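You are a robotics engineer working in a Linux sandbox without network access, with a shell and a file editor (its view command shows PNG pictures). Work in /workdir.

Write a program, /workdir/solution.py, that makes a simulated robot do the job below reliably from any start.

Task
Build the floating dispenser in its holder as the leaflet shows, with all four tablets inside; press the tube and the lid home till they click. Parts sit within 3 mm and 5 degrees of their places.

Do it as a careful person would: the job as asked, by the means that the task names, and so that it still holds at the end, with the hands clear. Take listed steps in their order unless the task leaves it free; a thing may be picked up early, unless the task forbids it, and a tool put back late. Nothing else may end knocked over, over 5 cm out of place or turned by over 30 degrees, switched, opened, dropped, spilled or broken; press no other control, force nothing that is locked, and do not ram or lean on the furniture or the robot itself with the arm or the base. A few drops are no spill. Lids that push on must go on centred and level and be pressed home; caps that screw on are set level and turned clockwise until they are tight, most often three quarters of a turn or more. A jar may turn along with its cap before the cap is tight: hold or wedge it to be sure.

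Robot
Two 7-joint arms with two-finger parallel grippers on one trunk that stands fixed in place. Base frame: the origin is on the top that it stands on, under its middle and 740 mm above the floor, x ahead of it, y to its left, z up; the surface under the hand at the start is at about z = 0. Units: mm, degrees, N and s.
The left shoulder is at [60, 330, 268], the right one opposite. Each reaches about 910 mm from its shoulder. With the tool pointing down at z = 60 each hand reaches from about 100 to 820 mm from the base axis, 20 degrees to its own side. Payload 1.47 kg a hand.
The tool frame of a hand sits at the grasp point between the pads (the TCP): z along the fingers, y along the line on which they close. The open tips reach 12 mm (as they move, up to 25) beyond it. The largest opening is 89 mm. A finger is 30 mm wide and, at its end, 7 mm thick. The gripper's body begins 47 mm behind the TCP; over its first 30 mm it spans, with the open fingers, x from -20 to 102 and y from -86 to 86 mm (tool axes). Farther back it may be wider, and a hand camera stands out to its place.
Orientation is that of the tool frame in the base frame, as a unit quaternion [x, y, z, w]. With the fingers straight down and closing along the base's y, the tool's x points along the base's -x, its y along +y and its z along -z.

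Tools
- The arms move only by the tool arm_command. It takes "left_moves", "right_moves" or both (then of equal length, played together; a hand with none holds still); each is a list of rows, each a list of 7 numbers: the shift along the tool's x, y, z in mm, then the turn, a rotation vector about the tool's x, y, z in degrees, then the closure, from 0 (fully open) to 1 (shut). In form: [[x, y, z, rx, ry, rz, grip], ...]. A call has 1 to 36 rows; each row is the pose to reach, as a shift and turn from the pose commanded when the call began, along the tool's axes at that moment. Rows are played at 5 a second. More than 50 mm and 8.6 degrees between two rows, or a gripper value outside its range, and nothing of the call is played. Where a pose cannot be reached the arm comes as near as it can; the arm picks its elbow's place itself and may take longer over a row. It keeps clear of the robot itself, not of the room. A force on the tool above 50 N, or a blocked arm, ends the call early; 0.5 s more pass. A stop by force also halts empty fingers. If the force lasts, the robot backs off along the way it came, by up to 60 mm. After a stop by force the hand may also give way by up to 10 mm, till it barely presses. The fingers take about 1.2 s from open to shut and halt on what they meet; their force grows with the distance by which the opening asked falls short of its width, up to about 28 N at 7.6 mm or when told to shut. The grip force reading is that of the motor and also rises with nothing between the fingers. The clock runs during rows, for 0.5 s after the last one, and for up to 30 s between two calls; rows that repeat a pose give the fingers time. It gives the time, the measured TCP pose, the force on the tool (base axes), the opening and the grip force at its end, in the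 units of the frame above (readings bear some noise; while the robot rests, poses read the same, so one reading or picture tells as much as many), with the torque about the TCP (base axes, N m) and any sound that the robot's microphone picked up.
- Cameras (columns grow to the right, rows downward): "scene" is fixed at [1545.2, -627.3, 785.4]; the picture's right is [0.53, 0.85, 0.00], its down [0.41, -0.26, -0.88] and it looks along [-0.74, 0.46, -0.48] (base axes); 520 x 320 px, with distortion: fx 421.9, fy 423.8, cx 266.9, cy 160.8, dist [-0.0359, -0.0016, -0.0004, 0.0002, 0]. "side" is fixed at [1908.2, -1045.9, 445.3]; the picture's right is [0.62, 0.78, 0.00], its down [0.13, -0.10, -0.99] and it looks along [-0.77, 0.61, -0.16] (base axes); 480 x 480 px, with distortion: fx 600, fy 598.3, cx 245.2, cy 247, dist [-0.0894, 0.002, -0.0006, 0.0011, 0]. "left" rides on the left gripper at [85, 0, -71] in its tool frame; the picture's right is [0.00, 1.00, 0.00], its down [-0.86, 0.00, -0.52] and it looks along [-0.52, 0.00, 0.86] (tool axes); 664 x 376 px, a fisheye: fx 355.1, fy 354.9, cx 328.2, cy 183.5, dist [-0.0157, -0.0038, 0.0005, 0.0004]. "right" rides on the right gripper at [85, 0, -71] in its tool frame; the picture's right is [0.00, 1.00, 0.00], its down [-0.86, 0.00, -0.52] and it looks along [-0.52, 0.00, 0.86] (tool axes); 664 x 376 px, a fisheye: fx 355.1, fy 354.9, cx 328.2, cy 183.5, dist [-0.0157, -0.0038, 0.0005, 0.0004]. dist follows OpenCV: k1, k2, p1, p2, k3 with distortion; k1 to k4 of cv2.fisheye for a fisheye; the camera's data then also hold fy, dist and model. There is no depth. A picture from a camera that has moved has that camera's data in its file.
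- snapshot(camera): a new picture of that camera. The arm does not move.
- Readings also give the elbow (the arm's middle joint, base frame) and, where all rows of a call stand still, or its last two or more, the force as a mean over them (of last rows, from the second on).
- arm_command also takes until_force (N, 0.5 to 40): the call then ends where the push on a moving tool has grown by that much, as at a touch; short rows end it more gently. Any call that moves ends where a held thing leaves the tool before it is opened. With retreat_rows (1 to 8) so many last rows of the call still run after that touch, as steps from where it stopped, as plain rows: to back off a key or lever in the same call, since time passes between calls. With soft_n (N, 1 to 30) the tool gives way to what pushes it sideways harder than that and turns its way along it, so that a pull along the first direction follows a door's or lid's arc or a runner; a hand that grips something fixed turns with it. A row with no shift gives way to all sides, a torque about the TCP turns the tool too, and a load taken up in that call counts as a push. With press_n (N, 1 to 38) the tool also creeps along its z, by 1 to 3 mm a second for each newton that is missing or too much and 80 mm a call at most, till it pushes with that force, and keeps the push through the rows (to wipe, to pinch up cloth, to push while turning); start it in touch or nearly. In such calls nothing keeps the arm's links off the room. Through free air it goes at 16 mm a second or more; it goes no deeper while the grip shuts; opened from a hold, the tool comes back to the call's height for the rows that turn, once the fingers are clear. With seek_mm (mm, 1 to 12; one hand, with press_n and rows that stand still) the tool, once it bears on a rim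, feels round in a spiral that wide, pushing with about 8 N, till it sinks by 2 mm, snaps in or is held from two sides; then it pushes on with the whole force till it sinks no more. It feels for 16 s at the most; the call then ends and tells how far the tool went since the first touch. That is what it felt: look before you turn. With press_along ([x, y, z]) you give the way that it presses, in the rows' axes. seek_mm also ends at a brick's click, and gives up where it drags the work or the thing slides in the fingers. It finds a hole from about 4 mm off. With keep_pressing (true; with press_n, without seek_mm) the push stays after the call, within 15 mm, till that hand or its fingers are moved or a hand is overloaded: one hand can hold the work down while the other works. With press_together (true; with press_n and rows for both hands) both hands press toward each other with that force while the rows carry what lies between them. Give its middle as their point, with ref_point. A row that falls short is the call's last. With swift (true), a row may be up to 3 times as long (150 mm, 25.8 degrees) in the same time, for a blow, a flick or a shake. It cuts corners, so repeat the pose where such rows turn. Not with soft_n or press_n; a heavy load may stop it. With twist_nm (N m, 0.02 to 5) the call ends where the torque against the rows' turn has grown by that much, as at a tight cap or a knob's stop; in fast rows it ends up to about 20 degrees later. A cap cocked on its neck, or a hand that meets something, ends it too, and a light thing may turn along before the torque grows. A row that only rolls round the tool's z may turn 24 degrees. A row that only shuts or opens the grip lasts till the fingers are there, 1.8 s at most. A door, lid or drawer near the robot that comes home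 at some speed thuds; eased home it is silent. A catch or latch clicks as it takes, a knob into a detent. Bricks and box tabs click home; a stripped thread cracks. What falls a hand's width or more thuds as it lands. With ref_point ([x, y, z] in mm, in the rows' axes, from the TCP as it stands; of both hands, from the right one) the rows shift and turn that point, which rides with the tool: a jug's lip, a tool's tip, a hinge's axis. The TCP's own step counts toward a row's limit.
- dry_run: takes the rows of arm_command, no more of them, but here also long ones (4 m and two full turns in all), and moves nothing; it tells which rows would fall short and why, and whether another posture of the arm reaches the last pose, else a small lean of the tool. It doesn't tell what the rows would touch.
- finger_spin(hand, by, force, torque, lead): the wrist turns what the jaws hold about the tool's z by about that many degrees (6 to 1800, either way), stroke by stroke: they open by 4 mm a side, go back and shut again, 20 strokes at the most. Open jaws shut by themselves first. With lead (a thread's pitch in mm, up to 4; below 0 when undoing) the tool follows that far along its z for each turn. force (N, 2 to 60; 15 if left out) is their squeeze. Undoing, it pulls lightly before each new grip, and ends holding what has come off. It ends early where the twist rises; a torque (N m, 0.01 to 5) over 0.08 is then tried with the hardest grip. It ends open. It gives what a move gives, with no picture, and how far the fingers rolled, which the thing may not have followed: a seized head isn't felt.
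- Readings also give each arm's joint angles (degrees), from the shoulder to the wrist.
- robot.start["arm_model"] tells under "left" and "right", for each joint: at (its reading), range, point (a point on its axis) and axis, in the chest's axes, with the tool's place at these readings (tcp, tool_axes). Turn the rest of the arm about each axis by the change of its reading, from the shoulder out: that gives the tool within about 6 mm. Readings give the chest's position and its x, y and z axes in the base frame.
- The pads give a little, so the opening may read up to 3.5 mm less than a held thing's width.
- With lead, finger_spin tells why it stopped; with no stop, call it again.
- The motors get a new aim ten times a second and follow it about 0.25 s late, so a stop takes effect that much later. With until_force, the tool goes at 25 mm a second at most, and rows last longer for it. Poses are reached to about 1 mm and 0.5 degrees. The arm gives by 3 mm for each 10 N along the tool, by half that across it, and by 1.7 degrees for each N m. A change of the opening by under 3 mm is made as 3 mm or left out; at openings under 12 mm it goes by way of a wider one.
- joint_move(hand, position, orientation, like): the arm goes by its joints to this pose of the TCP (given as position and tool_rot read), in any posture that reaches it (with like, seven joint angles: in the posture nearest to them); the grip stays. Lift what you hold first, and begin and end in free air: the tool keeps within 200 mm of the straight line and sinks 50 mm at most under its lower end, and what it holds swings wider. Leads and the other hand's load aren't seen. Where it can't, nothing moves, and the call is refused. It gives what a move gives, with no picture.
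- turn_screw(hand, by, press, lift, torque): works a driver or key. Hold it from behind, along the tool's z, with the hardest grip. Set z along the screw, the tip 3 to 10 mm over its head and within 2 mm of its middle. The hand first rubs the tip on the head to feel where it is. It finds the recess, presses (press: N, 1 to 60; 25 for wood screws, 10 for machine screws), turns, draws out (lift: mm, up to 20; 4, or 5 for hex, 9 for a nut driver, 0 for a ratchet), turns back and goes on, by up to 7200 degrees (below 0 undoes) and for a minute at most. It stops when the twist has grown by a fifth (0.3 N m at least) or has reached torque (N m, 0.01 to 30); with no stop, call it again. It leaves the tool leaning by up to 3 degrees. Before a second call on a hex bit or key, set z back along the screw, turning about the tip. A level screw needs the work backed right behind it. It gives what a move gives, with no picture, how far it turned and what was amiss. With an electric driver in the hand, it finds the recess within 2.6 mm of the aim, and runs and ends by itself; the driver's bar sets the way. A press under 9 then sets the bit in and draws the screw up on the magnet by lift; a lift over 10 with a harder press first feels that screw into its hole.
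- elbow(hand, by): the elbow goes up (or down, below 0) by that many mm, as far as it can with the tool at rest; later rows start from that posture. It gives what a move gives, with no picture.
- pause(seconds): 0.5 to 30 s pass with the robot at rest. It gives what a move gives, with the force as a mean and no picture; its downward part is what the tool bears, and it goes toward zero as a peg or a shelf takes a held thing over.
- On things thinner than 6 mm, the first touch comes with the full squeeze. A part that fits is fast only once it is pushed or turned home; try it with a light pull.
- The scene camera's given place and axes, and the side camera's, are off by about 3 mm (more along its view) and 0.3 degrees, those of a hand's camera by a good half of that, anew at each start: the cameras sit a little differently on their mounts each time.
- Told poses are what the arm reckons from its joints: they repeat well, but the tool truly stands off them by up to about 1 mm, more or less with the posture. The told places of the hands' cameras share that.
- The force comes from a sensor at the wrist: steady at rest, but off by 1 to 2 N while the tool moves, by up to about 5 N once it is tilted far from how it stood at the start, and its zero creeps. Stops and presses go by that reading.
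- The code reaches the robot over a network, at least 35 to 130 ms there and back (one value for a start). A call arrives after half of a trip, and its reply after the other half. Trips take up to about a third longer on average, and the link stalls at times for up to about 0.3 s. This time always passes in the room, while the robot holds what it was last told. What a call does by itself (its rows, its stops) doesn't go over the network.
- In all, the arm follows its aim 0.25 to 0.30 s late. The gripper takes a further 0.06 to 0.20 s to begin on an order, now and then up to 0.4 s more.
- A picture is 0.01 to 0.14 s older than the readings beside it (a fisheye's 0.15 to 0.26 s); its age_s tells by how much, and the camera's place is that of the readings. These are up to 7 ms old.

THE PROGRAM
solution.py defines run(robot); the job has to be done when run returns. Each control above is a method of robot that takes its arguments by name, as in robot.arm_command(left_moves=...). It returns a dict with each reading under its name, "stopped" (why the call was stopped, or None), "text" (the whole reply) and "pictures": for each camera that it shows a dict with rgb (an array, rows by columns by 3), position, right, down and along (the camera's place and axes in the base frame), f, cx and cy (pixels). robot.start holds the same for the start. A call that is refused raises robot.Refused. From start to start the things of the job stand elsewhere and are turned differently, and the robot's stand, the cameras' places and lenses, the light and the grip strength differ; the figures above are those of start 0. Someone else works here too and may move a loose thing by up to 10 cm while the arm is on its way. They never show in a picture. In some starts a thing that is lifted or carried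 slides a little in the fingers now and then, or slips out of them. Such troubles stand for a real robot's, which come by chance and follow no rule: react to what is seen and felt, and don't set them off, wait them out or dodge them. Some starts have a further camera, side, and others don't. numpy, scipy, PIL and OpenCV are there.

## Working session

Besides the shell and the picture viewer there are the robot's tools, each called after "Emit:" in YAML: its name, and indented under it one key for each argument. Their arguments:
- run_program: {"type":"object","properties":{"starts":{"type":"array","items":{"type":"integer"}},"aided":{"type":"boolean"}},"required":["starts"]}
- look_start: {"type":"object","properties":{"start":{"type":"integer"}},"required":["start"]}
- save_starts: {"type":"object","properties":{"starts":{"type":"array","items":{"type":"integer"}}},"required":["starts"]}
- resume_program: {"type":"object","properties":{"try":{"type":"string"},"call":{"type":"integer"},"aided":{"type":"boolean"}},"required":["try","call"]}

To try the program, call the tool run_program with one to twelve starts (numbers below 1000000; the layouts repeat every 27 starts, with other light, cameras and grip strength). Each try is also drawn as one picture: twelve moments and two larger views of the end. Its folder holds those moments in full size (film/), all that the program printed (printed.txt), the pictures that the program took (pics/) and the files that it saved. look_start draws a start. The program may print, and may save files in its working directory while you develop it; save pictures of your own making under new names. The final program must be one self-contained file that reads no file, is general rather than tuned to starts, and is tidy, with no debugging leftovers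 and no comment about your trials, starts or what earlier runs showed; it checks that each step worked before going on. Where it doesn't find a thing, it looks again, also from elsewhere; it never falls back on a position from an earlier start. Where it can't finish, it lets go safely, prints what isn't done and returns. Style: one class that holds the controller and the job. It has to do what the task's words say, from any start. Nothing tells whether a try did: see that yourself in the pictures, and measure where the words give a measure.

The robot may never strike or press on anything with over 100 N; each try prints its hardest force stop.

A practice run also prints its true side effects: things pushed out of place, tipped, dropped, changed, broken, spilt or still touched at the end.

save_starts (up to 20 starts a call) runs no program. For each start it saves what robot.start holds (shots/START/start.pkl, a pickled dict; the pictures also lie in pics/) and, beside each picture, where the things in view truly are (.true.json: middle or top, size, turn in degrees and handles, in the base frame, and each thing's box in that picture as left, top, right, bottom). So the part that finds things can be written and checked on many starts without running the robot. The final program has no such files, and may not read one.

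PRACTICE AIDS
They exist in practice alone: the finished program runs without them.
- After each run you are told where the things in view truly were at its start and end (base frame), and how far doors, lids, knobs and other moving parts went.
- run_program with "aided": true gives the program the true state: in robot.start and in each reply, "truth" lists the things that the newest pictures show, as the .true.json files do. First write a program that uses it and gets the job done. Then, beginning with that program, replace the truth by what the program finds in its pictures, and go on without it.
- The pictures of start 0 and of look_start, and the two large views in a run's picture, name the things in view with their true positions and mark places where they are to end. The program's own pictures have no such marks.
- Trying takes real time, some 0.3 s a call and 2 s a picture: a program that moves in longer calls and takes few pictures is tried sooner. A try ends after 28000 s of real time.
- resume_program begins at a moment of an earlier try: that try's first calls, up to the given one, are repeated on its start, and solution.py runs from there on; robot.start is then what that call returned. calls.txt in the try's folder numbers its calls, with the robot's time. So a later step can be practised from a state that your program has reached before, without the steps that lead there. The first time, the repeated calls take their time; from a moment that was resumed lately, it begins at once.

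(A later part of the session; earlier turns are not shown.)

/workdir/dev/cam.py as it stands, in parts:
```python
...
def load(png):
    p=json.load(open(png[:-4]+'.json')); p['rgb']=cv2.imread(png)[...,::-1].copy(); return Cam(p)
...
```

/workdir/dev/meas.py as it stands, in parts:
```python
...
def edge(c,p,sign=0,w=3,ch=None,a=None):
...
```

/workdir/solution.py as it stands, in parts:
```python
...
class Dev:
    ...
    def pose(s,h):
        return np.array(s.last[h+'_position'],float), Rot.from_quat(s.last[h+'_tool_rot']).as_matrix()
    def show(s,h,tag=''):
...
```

View /workdir/dev/a.png

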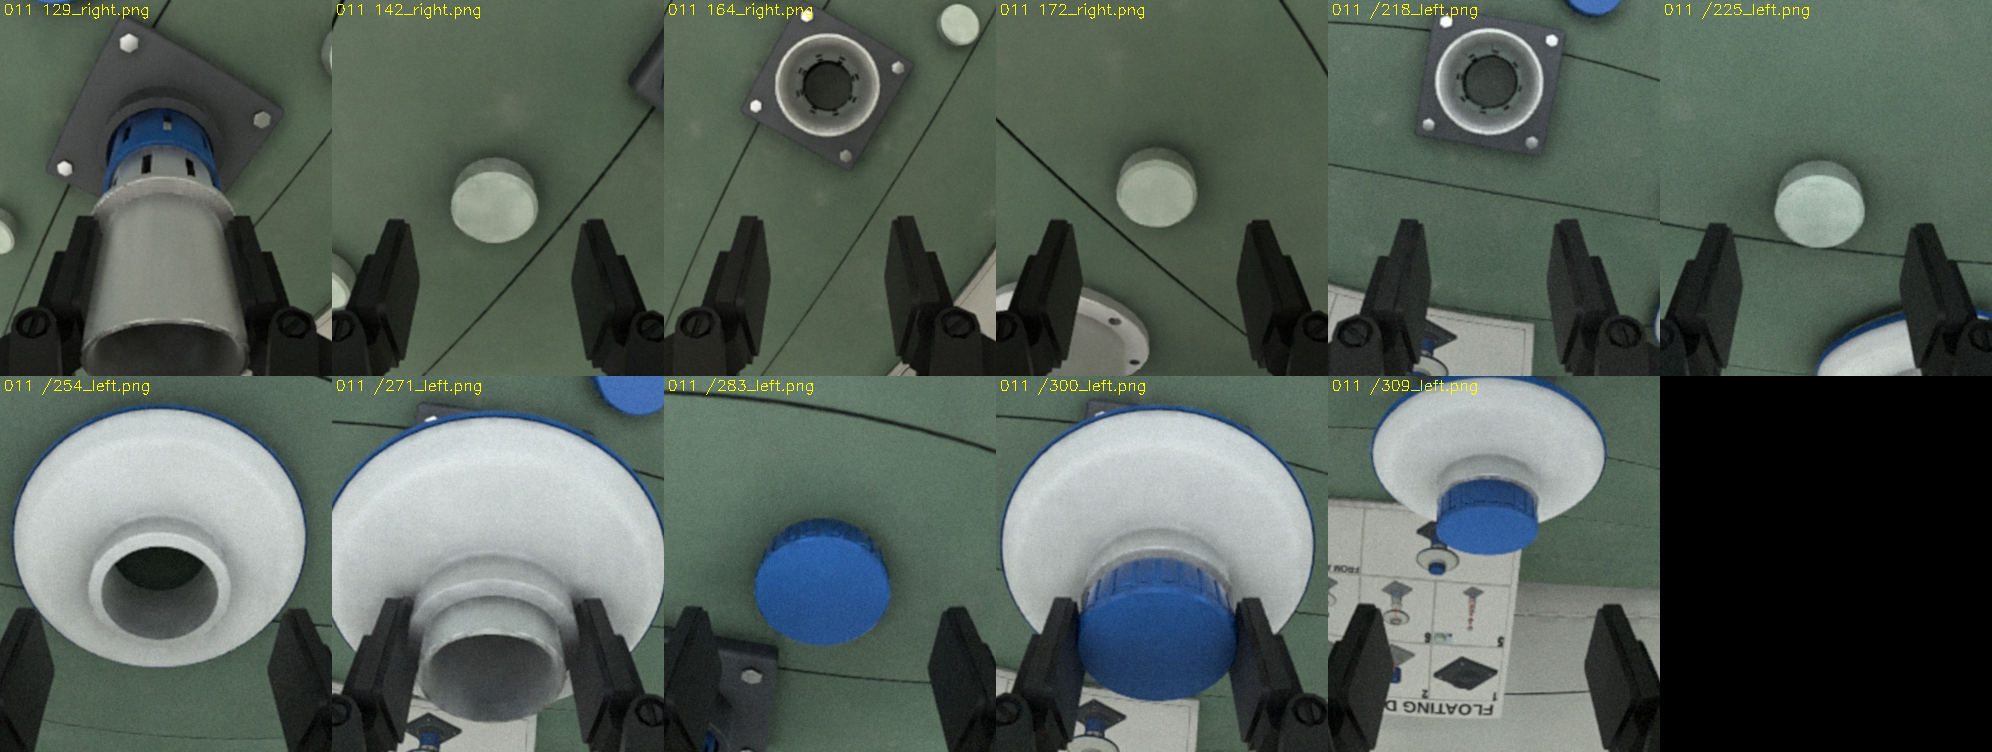

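```bash
cd /workdir; mkdir -p src
cat > src/10_head.py <<'E'
"""Builds the floating dispenser in its holder, in the leaflet's order: flow sleeve, ballast
weight, tablet tube (pressed home), four tablets, float, lid (pressed home).

Units are mm, degrees and N; positions are in the robot's base frame unless told otherwise.
"""
from types import SimpleNamespace

import cv2
import numpy as np
from scipy import ndimage
from scipy.optimize import least_squares
from scipy.spatial.transform import Rotation

# ------------------------------------------------------------------------------------------
# The robot
# ------------------------------------------------------------------------------------------
HANDS = ("left", "right")
SIDE = {"left": 1, "right": -1}
OTHER = {"left": "right", "right": "left"}
UP = np.array([0.0, 0.0, 1.0])
TOOL_DOWN = np.diag([-1.0, 1.0, -1.0])
FULL_OPENING = 89.0
CAMERA_PLACE = np.array([85.0, 0.0, -71.0])
CAMERA_PITCH = 31.1


def turn(vector):
    """Rotation matrix of a rotation vector in degrees."""
    return Rotation.from_rotvec(vector, degrees=True).as_matrix()


def turn_between(first, second):
    """Rotation vector, in the base frame, that takes one orientation to another."""
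    return Rotation.from_matrix(second @ first.T).as_rotvec(degrees=True)


def unit(vector):
    return vector / (np.linalg.norm(vector, axis=-1, keepdims=True) + 1e-12)


def wrap(angle):
    return (angle + 180.0) % 360.0 - 180.0


def heading(vector):
    return np.degrees(np.arctan2(vector[1], vector[0]))


def level(angle):
    """Horizontal unit vector with the given heading."""
    return np.array([np.cos(np.radians(angle)), np.sin(np.radians(angle)), 0.0])


def slant(axis):
    """Angle between a unit vector and the vertical."""
    return np.degrees(np.arccos(np.clip(axis[2], -1.0, 1.0)))


def attitude(yaw, tilt=0.0):
    """Tool orientation whose camera faces `yaw` and whose fingers lean by `tilt` that way."""
    return turn([0, 0, yaw]) @ turn([0, -tilt, 0]) @ TOOL_DOWN


def yaw_and_tilt(rot):
    yaw = heading(rot[:, 1]) - 90.0
    return yaw, np.degrees(np.arctan2(rot[:, 2] @ level(yaw), -rot[2, 2]))


def frame_along(axis):
    """Any orientation whose z is the given axis."""
    first = unit(np.cross([0.0, 1.0, 0.0] if abs(axis[1]) < 0.9 else [1.0, 0.0, 0.0], axis))
    return np.column_stack([first, np.cross(axis, first), axis])


def tip_reach(opening):
    """How far the finger tips stand beyond the TCP; the fingers swing on 55 mm links."""
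    return np.sqrt(55.0 ** 2 - (opening / 2 - 9.0) ** 2) - 30.0


E
cat > src/20_parts.py <<'E'
# ------------------------------------------------------------------------------------------
# The parts
# ------------------------------------------------------------------------------------------
def round_part(colour, section, rims, walls, outline, **more):
    """A body of revolution. `section` is its (radius, height) polygon, `rims` are the circles
    that show as edges, `walls` its cylinders (radius, from, to) and `outline` the circles that
    bound its patch of colour. Heights are kept from the part's middle."""
    section = np.array(section, float)
    radius, height = section.max(0)
    solid = np.zeros((int(height * 4) + 9, int(radius * 4) + 9), np.uint8)
    cv2.fillPoly(solid, [np.round(section * 4 + [0, 4]).astype(np.int32)], 1)
    solid = cv2.erode(solid, np.ones((5, 5), np.uint8))
    middle = np.array([0.0, height / 2])
    return SimpleNamespace(
        colour=colour, radius=radius, height=height, solid=solid,
        rims=np.array(rims, float) - middle, outline=np.array(outline, float) - middle,
        walls=np.array(walls, float).reshape(-1, 3) - [0.0, height / 2, height / 2], **more)


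# width: where it is gripped; grip: height of the finger tips over its foot;
# seat: height of its foot in the finished dispenser.
PARTS = {
    "sleeve": round_part(
        "blue",
        [(0, 0), (25, 0), (26, 1), (26, 58), (23.5, 58), (23.5, 18), (18, 18), (18, 4), (0, 4)],
        rims=[(25.8, 58), (23.5, 58), (25.6, 0.6)], walls=[(26, 2, 56)],
        outline=[(25.6, 0.5), (26, 58)], width=52.0, grip=36.0, seat=12.0),
    "ballast": round_part(
        "pale", [(0, 0), (15.5, 0), (17, 1.5), (17, 11.5), (15.5, 13), (0, 13)],
        rims=[(15.4, 13), (17, 1.5)], walls=[],
        outline=[(15.5, 13), (16.8, 11.5)], width=34.0, grip=4.0, seat=16.5),
    "tube": round_part(
        "pale",
        [(0, 0), (20.5, 0), (22.2, 2), (22.2, 69.5), (28, 69.5), (28, 73.5), (22.2, 73.5),
         (22.2, 125), (20.1, 125), (20.1, 3.5), (0, 3.5)],
        rims=[(22.2, 125), (20.1, 125), (28, 73.5), (28, 69.5), (22, 1.5)],
        walls=[(22.2, 4, 68), (22.2, 76, 123)],
        outline=[(21.5, 0.5), (28, 69.5), (28, 73.5), (22.2, 125)], width=44.4, grip=76.0, seat=30.5),
    "tablet": round_part(
        "pale", [(0, 0), (16.5, 0), (18, 1.5), (18, 14.5), (16.5, 16), (0, 16)],
        rims=[(18, 14.5), (18, 1.5)], walls=[(18, 4, 12)],
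        outline=[(17.5, 2), (18, 14.5), (16.5, 16)], width=36.0, grip=7.0, seat=34.0),
    "float": round_part(
        "pale",
        [(22.5, 0), (50, 0), (68.4, 9), (68.4, 14), (60, 19), (27.8, 25), (27.8, 38), (22.5, 38)],
        rims=[(27.7, 37.7), (22.5, 37.7), (67.6, 14)], walls=[],
        outline=[(67.4, 14), (27.8, 38)], width=55.6, grip=27.0, seat=104.0),
    "lid": round_part(
        "blue", [(22.7, 0), (26.4, 0), (26.4, 16), (25.4, 17), (0, 17), (0, 13), (22.7, 13)],
        rims=[(26.2, 16.4), (26.2, 0.5), (22.7, 0)], walls=[(26.4, 4, 13)],
        outline=[(26.3, 0.5), (26.3, 16.4)], width=52.8, grip=5.0, seat=142.5),
}
BUILD_ORDER = ("sleeve", "ballast", "tube", "tablet", "tablet", "tablet", "tablet", "float", "lid")
TUBE_REST_SLANT = 85.0
TUBE_REST_HEIGHT = 27.3

PLATE_HALF, PLATE_TOP = 55.0, 12.0
BOLT_OFFSET, BOLT_TOP = 42.9, 14.5
SOCKET_RADIUS, SOCKET_TOP = 33.5, 34.0
LEAFLET_HALF, LEAFLET_DEPTH, LEAFLET_TOP, LEAFLET_LEAN = 210.0, 193.0, 265.0, 27.0


def thing(kind, centre, axis=UP, **more):
    return SimpleNamespace(kind=kind, centre=np.array(centre, float), axis=np.array(axis, float), **more)


def circles(radii_and_heights, count):
    """Points and tangents on circles round the z axis."""
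    angle = np.linspace(0, 2 * np.pi, count, endpoint=False)
    radius, height = np.asarray(radii_and_heights, float).T[:, :, None]
    points = np.stack([radius * np.cos(angle), radius * np.sin(angle), height + 0 * angle], -1)
    tangents = np.broadcast_to(np.stack([-np.sin(angle), np.cos(angle), 0 * angle], -1), points.shape)
    return points.reshape(-1, 3), tangents.reshape(-1, 3)


def visible_edges(shape, centre, axis, eye):
    """Points and tangents on those edges of a part that can be seen from `eye`."""
    frame = frame_along(axis)
    eye = (eye - centre) @ frame
    points, tangents = ([each] for each in circles(shape.rims, 72))
    for radius, low, high in shape.walls:
        away = np.hypot(eye[0], eye[1])
        if away > 1.2 * radius:
            heights = np.arange(low, high, 2.5)
            for side in (-1, 1):
                foot = radius * level(heading(eye) + side * np.degrees(np.arccos(radius / away)))
                points.append(foot + heights[:, None] * UP)
                tangents.append(np.tile(UP, (len(heights), 1)))
    points, tangents = np.vstack(points), np.vstack(tangents)
    steps = np.arange(0.5, np.hypot(2 * shape.radius, shape.height), 1.0)
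    sight = points[:, None] + unit(eye - points)[:, None] * steps[:, None]
    rows = np.clip((sight[..., 2] + shape.height / 2) * 4 + 4.5, 0, shape.solid.shape[0] - 1)
    columns = np.minimum(np.hypot(sight[..., 0], sight[..., 1]) * 4 + 0.5, shape.solid.shape[1] - 1)
    seen = ~shape.solid[rows.astype(int), columns.astype(int)].any(1)
    return points[seen] @ frame.T + centre, tangents[seen] @ frame.T


def bolt_places(holder):
    """The four bolt heads of a holder given as (x, y, yaw)."""
    return np.array([[holder[0], holder[1], BOLT_TOP] + np.sqrt(2) * BOLT_OFFSET * level(holder[2] + angle)
                     for angle in (45, 135, 225, 315)])


E
cat > src/30_vision.py <<'E'
# ------------------------------------------------------------------------------------------
# Cameras
# ------------------------------------------------------------------------------------------
def make_view(picture, opening=None):
    """A picture with its camera. For a hand camera, `opening` is that of the fingers."""
    left, _, right = np.linalg.svd(np.array([picture["right"], picture["down"], picture["along"]], float))
    view = SimpleNamespace(
        rgb=np.asarray(picture["rgb"])[..., :3].astype(np.float32), pos=np.array(picture["position"], float),
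        rot=left @ right, focal=np.array([picture["f"], picture.get("fy", picture["f"])], float),
        middle=np.array([picture["cx"], picture["cy"]], float), fisheye=picture.get("model") == "fisheye",
        dist=np.array(picture.get("dist", [0.0] * 5), float), opening=opening, masks=None)
    view.smooth = cv2.GaussianBlur(view.rgb, (0, 0), 0.7)
    if opening is not None:
        sin, cos = np.sin(np.radians(CAMERA_PITCH)), np.cos(np.radians(CAMERA_PITCH))
        view.tool_rot = view.rot.T @ np.array([[0, 1, 0], [-cos, 0, -sin], [-sin, 0, cos]])
        view.tool_pos = view.pos - view.tool_rot @ CAMERA_PLACE
    return view


def remounted(view, mount):
    """The view with its camera shifted and turned by `mount` (six numbers, camera axes)."""
    return SimpleNamespace(**{**vars(view), "pos": view.pos + mount[:3] @ view.rot, "rot": turn(mount[3:]) @ view.rot})


def distortion(view, value):
    square, k = value * value, view.dist
    if view.fisheye:
        return 1 + square * (k[0] + square * (k[1] + square * (k[2] + square * k[3])))
    return 1 + square * (k[0] + square * k[1])


def project(view, points):
    """Pixels of points; those far off the camera's axis land well outside the picture."""
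    local = (np.asarray(points, float) - view.pos) @ view.rot.T
    across = np.hypot(local[..., 0], local[..., 1]) + 1e-9
    angle = np.arctan2(across, local[..., 2])
    spread = np.minimum(angle, 1.5) if view.fisheye else np.tan(np.minimum(angle, 1.0))
    return local[..., :2] * (spread * distortion(view, spread) / across)[..., None] * view.focal + view.middle


def sight_lines(view, pixels):
    offset = (np.asarray(pixels, float) - view.middle) / view.focal
    radius = np.hypot(offset[..., 0], offset[..., 1]) + 1e-9
    spread = radius
    for _ in range(5):
        spread = radius / distortion(view, spread)
    angle = spread if view.fisheye else np.arctan(spread)
    return np.concatenate([offset * (np.sin(angle) / radius)[..., None], np.cos(angle)[..., None]], -1) @ view.rot


def at_height(view, pixels, height):
    """Where the sight lines of pixels meet a level plane."""
    lines = sight_lines(view, pixels)
    return view.pos + lines * ((height - view.pos[2]) / np.minimum(lines[..., 2], -1e-3))[..., None]


def in_picture(view, pixels, margin=0.0):
    size = np.array(view.rgb.shape[1::-1]) - 1
    return ((pixels >= margin) & (pixels <= size - margin)).all(-1)


def sample(image, pixels):
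    """Values of an image at a two-dimensional array of pixels."""
    pixels = pixels.astype(np.float32)
    return cv2.remap(image, pixels[..., 0], pixels[..., 1], cv2.INTER_LINEAR)


def finger_boxes(opening):
    """The fingers and their links as boxes (low corner, high corner) in the tool frame."""
    tip, half = tip_reach(opening), opening / 2
    one = [((-15, half, tip - 20), (15, half + 7, tip)),
           ((-15, half, tip - 52), (15, half + 14, tip - 18)),
           ((-15, half + 2, tip - 75), (15, half + 30, tip - 40))]
    return np.array(one + [((low[0], -high[1], low[2]), (high[0], -low[1], high[2])) for low, high in one], float)


def behind_fingers(view, points, margin=0.0):
    """Which points the fingers hide from the hand's camera."""
    if view.opening is None:
        return np.zeros(len(points), bool)
    eye = (view.pos - view.tool_pos) @ view.tool_rot
    lines = (points - view.pos) @ view.tool_rot + 1e-9
    boxes = finger_boxes(view.opening) + np.array([-margin, margin])[:, None]
    cuts = (boxes[:, :, None, :] - eye) / lines
    enter, leave = cuts.min(1).max(-1), cuts.max(1).min(-1)
    return ((enter < leave) & (enter > 0) & (enter < 1)).any(0)


def colour_masks(view):
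    """Sorts the pixels into table, blue, pale and dark by how they differ from the table's green."""
    if view.masks is None:
        logs = np.log(cv2.GaussianBlur(view.rgb, (0, 0), 1.3) + 4)
        green = 2 * logs[..., 1] - logs[..., 0] - logs[..., 2]
        blue = logs[..., 2] - logs[..., 1]
        light = np.log(view.smooth.mean(-1) + 4)
        usable = (blue < 0.05) & (light > 3.5)
        likely = usable & (green > np.percentile(green[usable], 85) - 0.1)
        strength = np.median(green[likely])
        green, blue, light = green - strength, blue - np.median(blue[likely]), light - np.median(light[likely])
        is_blue = (blue > 0.33) & (logs[..., 2] - logs[..., 0] > 0.3)
        is_table = (green > -0.4 * strength) & (light < 0.38) & ~is_blue
        rest = ~is_table & ~is_blue
        free = np.ones(light.shape, bool)
        if view.opening is not None:
            grid = np.stack(np.meshgrid(np.arange(0, light.shape[1], 4), np.arange(0, light.shape[0], 4)), -1)
            hidden = behind_fingers(view, view.pos + 500 * sight_lines(view, grid).reshape(-1, 3), 2.0)
            free = ~np.kron(hidden.reshape(grid.shape[:2]), np.ones((4, 4), bool))[:light.shape[0], :light.shape[1]]
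        view.masks = dict(table=is_table & free, blue=is_blue & free, pale=rest & (light > -0.05) & free,
                          dark=rest & (light <= -0.05) & free, free=free, green=green, light=light)
    return view.masks


# ------------------------------------------------------------------------------------------
# Measuring a part by its edges
# ------------------------------------------------------------------------------------------
def moved(part, twist):
    """The part shifted and turned about its middle by six numbers."""
    return thing(part.kind, part.centre + twist[:3], turn(twist[3:]) @ part.axis)


def edge_profiles(view, part, shape, twists, reach):
    """Edge strength across each visible edge of a part, and how far each twist shifts that edge."""
    points, tangents = visible_edges(shape, part.centre, part.axis, view.pos)
    pixels = project(view, points)
    keep = in_picture(view, pixels, 3) & ~behind_fingers(view, points, 0.3)
    points, tangents, pixels = points[keep], tangents[keep], pixels[keep]
    offsets = np.arange(-reach, reach + 0.01, 0.5)
    if not len(points):
        return np.zeros((0, len(offsets))), np.zeros((0, len(twists)))
    along = unit(project(view, points + 0.1 * tangents) - pixels)
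    normal = along[:, ::-1] * [1, -1]
    line = pixels[:, None] + normal[:, None] * offsets[:, None]
    colours = sum(sample(view.smooth, line + step * along[:, None]) for step in (-1.5, 0, 1.5)) / 3
    strength = np.linalg.norm(np.gradient(colours, 0.5, axis=1), axis=-1) * in_picture(view, line, 1)
    motions = twists[:, None, :3] + np.cross(np.radians(twists[:, None, 3:]), points - part.centre)
    shifts = ((project(view, points + 0.01 * motions) - pixels) * normal).sum(-1).T / 0.01
    return ndimage.gaussian_filter1d(strength, 0.8, axis=1), shifts


def fit_edges(views, part, twists, search=0, shape=None):
    """Fits a part's pose to the edges in some views. Each row of `twists` is one way in which it
    may be off, scaled to the expected size of that error; the first `search` of them are tried on
    a grid before the fine fit. The result's `support` is the share of its edges that was found."""
    shape, twists = shape or PARTS[part.kind], np.array(twists, float)
    amounts = np.zeros(len(twists))

    def profiles(reach):
        found = [edge_profiles(view, moved(part, amounts @ twists), shape, twists, reach) for view in views]
        return np.vstack([each[0] for each in found]), np.vstack([each[1] for each in found])

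    for span in (2.0, 0.6) if search else ():
        strength, shifts = profiles(30)
        strength = ndimage.gaussian_filter1d(strength / (strength + 8), span, axis=1)
        grid = np.stack(np.meshgrid(*[np.linspace(-span, span, 21 if search > 2 else 41)] * search), -1)
        grid = grid.reshape(-1, search)
        columns = np.clip(np.round(grid @ shifts[:, :search].T * 2).astype(int) + 60, 0, 120)
        amounts[:search] += grid[strength[np.arange(len(strength)), columns].sum(1).argmax()]
    support = 0.0
    for reach in (3.0, 2.0, 2.0, 2.0):
        strength, shifts = profiles(reach)
        if len(strength) < 12:
            break
        rows, peak = np.arange(len(strength)), strength.argmax(1)
        inner = np.clip(peak, 1, strength.shape[1] - 2)
        before, top, after = (strength[rows, inner + step] for step in (-1, 0, 1))
        offset = (inner + np.clip((before - after) / (2 * (before - 2 * top + after) - 1e-6), -1, 1)) / 2 - reach
        weight = (peak == inner) * np.clip((top - 1.5) / 5, 0, 1)
        step = np.zeros(len(twists))
        for _ in range(4):
            error = offset - shifts @ step
            robust = weight / (1 + (error / 0.6) ** 2) ** 2 if step.any() else weight
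            step = np.linalg.solve((shifts.T * robust) @ shifts + np.eye(len(twists)),
                                   (shifts.T * robust) @ offset - amounts)
        amounts += step
        support = np.mean((weight > 0.2) & (abs(offset - shifts @ step) < 1.0))
    result = moved(part, amounts @ twists)
    result.support = support
    return result


def twists_along(rot, *errors):
    """Rows for fit_edges from pairs (index of the shift or turn along the axes `rot`, its size)."""
    rows = np.zeros((len(errors), 6))
    for row, (index, size) in zip(rows, errors):
        row[index // 3 * 3:index // 3 * 3 + 3] = size * rot[:, index % 3]
    return rows


E
cat > dev/lib.py <<'E'
import glob,json,sys,os,pickle,time
for _f in sorted(glob.glob('/workdir/src/*.py')): exec(compile(open(_f).read(),_f,'exec'))
np.set_printoptions(precision=2,suppress=True,linewidth=200)
def loadv(png,opening=None,mount=None):
    p=json.load(open(png[:-4]+'.json')); p['rgb']=cv2.imread(png)[...,::-1]
    v=make_view(p,opening); return v if mount is None else remounted(v,mount)
def draw(v,parts,half=None,scale=3,gain=1.5,shape=None):
    im=cv2.resize(np.clip(v.rgb[...,::-1]*gain,0,255).astype(np.uint8),None,fx=scale,fy=scale,interpolation=cv2.INTER_CUBIC)
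    for p in parts:
        P,_=visible_edges(shape or PARTS[p.kind],p.centre,p.axis,v.pos); P=P[~behind_fingers(v,P,.3)]
        for u in (project(v,P)+.5)*scale-.5: cv2.circle(im,(int(round(u[0])),int(round(u[1]))),1,(0,0,255),-1)
    if half:
        u=np.clip((project(v,parts[0].centre)*scale).astype(int),0,[im.shape[1],im.shape[0]]); h=int(half*scale); im=cv2.copyMakeBorder(im,h,h,h,h,0)[u[1]:u[1]+2*h,u[0]:u[0]+2*h]
    return im
def tile(ims,cols,out='/workdir/dev/a.png',size=None):
    if size: ims=[cv2.resize(i,size,interpolation=cv2.INTER_AREA) for i in ims]
    ims=list(ims)+[0*ims[0]]*(-len(ims)%cols)
    cv2.imwrite(out,np.vstack([np.hstack(ims[i:i+cols]) for i in range(0,len(ims),cols)]))
E
cat > dev/t1.py <<'E'
exec(open('dev/lib.py').read())
M={h:np.load(f'dev/mount1_{h}.npy')[5:] for h in('left','right')}
fs=[f for f in sorted(glob.glob('runs/011_start1/pics/*.png')) if '/000' not in f and 'scene' not in f]
ims=[]
def V(i,w): return loadv(fs[i],w,M[fs[i].split('_')[-1][:-4]])
for i,k,w in ((1,'sleeve',52),(2,'sleeve',52),(3,'sleeve',52),(8,'ballast',34),(9,'ballast',34),(10,'ballast',34),(23,'tube',44),(24,'tube',44),(25,'tube',44),(31,'tablet',36),(32,'tablet',36),(33,'tablet',36),(41,'tablet',36),(42,'tablet',36),(43,'tablet',36),(51,'float',56),(52,'float',56),(53,'float',56),(57,'lid',53),(58,'lid',53),(59,'lid',53)):
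    v=V(i,w); S=PARTS[k]; R=v.tool_rot
    z=tip_reach(w)+S.grip-S.height/2
    t=time.time()
    p=fit_edges([v],thing(k,v.tool_pos+R[:,2]*z,-R[:,2]),twists_along(R,(0,3),(2,3),(4,5),(1,.7),(3,.5)),3)
    print(fs[i][-13:],k,(p.centre-v.tool_pos)@R-[0,0,z],np.degrees(p.axis@R)[:2],round(p.support,2),round(time.time()-t,2))
    if i in(2,9,24,32,52,58): ims.append(draw(v,[p],half={'float':190,'tube':150,'sleeve':130}.get(k,90)))
tile(ims,3,size=(600,600))
E
python3 dev/t1.py
```

```text
/015_left.png sleeve [0.4  0.   2.56] [-0.1   0.36] 0.61 0.09
/018_left.png sleeve [ 0.33 -0.01  2.59] [0.02 0.27] 0.64 0.04
/025_left.png sleeve [ 0.48 -0.02  2.49] [-0.05  0.19] 0.64 0.05
049_right.png ballast [-0.73 -0.02 -0.05] [ 0.17 -0.09] 0.85 0.02
052_right.png ballast [-0.7  -0.07 -0.03] [ 0.21 -0.02] 0.9 0.02
059_right.png ballast [-0.43 -0.03 -0.19] [-0.2  -0.11] 0.94 0.03
114_right.png tube [-0.32 -0.19  0.04] [0.39 0.35] 0.66 0.09
116_right.png tube [-0.27 -0.19  0.01] [0.39 0.37] 0.66 0.07
123_right.png tube [-0.2  -0.18  0.03] [0.32 0.36] 0.65 0.08
149_right.png tablet [-1.78 -0.09  1.42] [ 1.39 -0.  ] 0.81 0.03
151_right.png tablet [-1.91 -0.2   1.54] [ 1.46 -0.07] 0.68 0.02
158_right.png tablet [-1.42 -0.19  1.03] [1.07 0.09] 0.79 0.03
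/206_left.png tablet [-2.18  0.11  2.41] [ 1.24 -0.04] 0.8 0.03
/209_left.png tablet [-2.13  0.17  2.33] [1.17 0.06] 0.74 0.03
/212_left.png tablet [-1.75  0.08  1.94] [ 0.87 -0.01] 0.83 0.02
/261_left.png float [0.33 0.13 0.72] [0.47 0.02] 0.77 0.07
/263_left.png float [0.33 0.16 0.72] [ 0.43 -0.08] 0.79 0.08
/269_left.png float [0.3  0.14 0.95] [ 0.47 -0.07] 0.75 0.07
/290_left.png lid [-0.37  0.06  0.77] [0.53 0.01] 0.73 0.03
/292_left.png lid [-0.31 -0.02  0.77] [0.36 0.03] 0.73 0.03
/298_left.png lid [-0.14 -0.01  0.56] [0.2  0.04] 0.67 0.03
```

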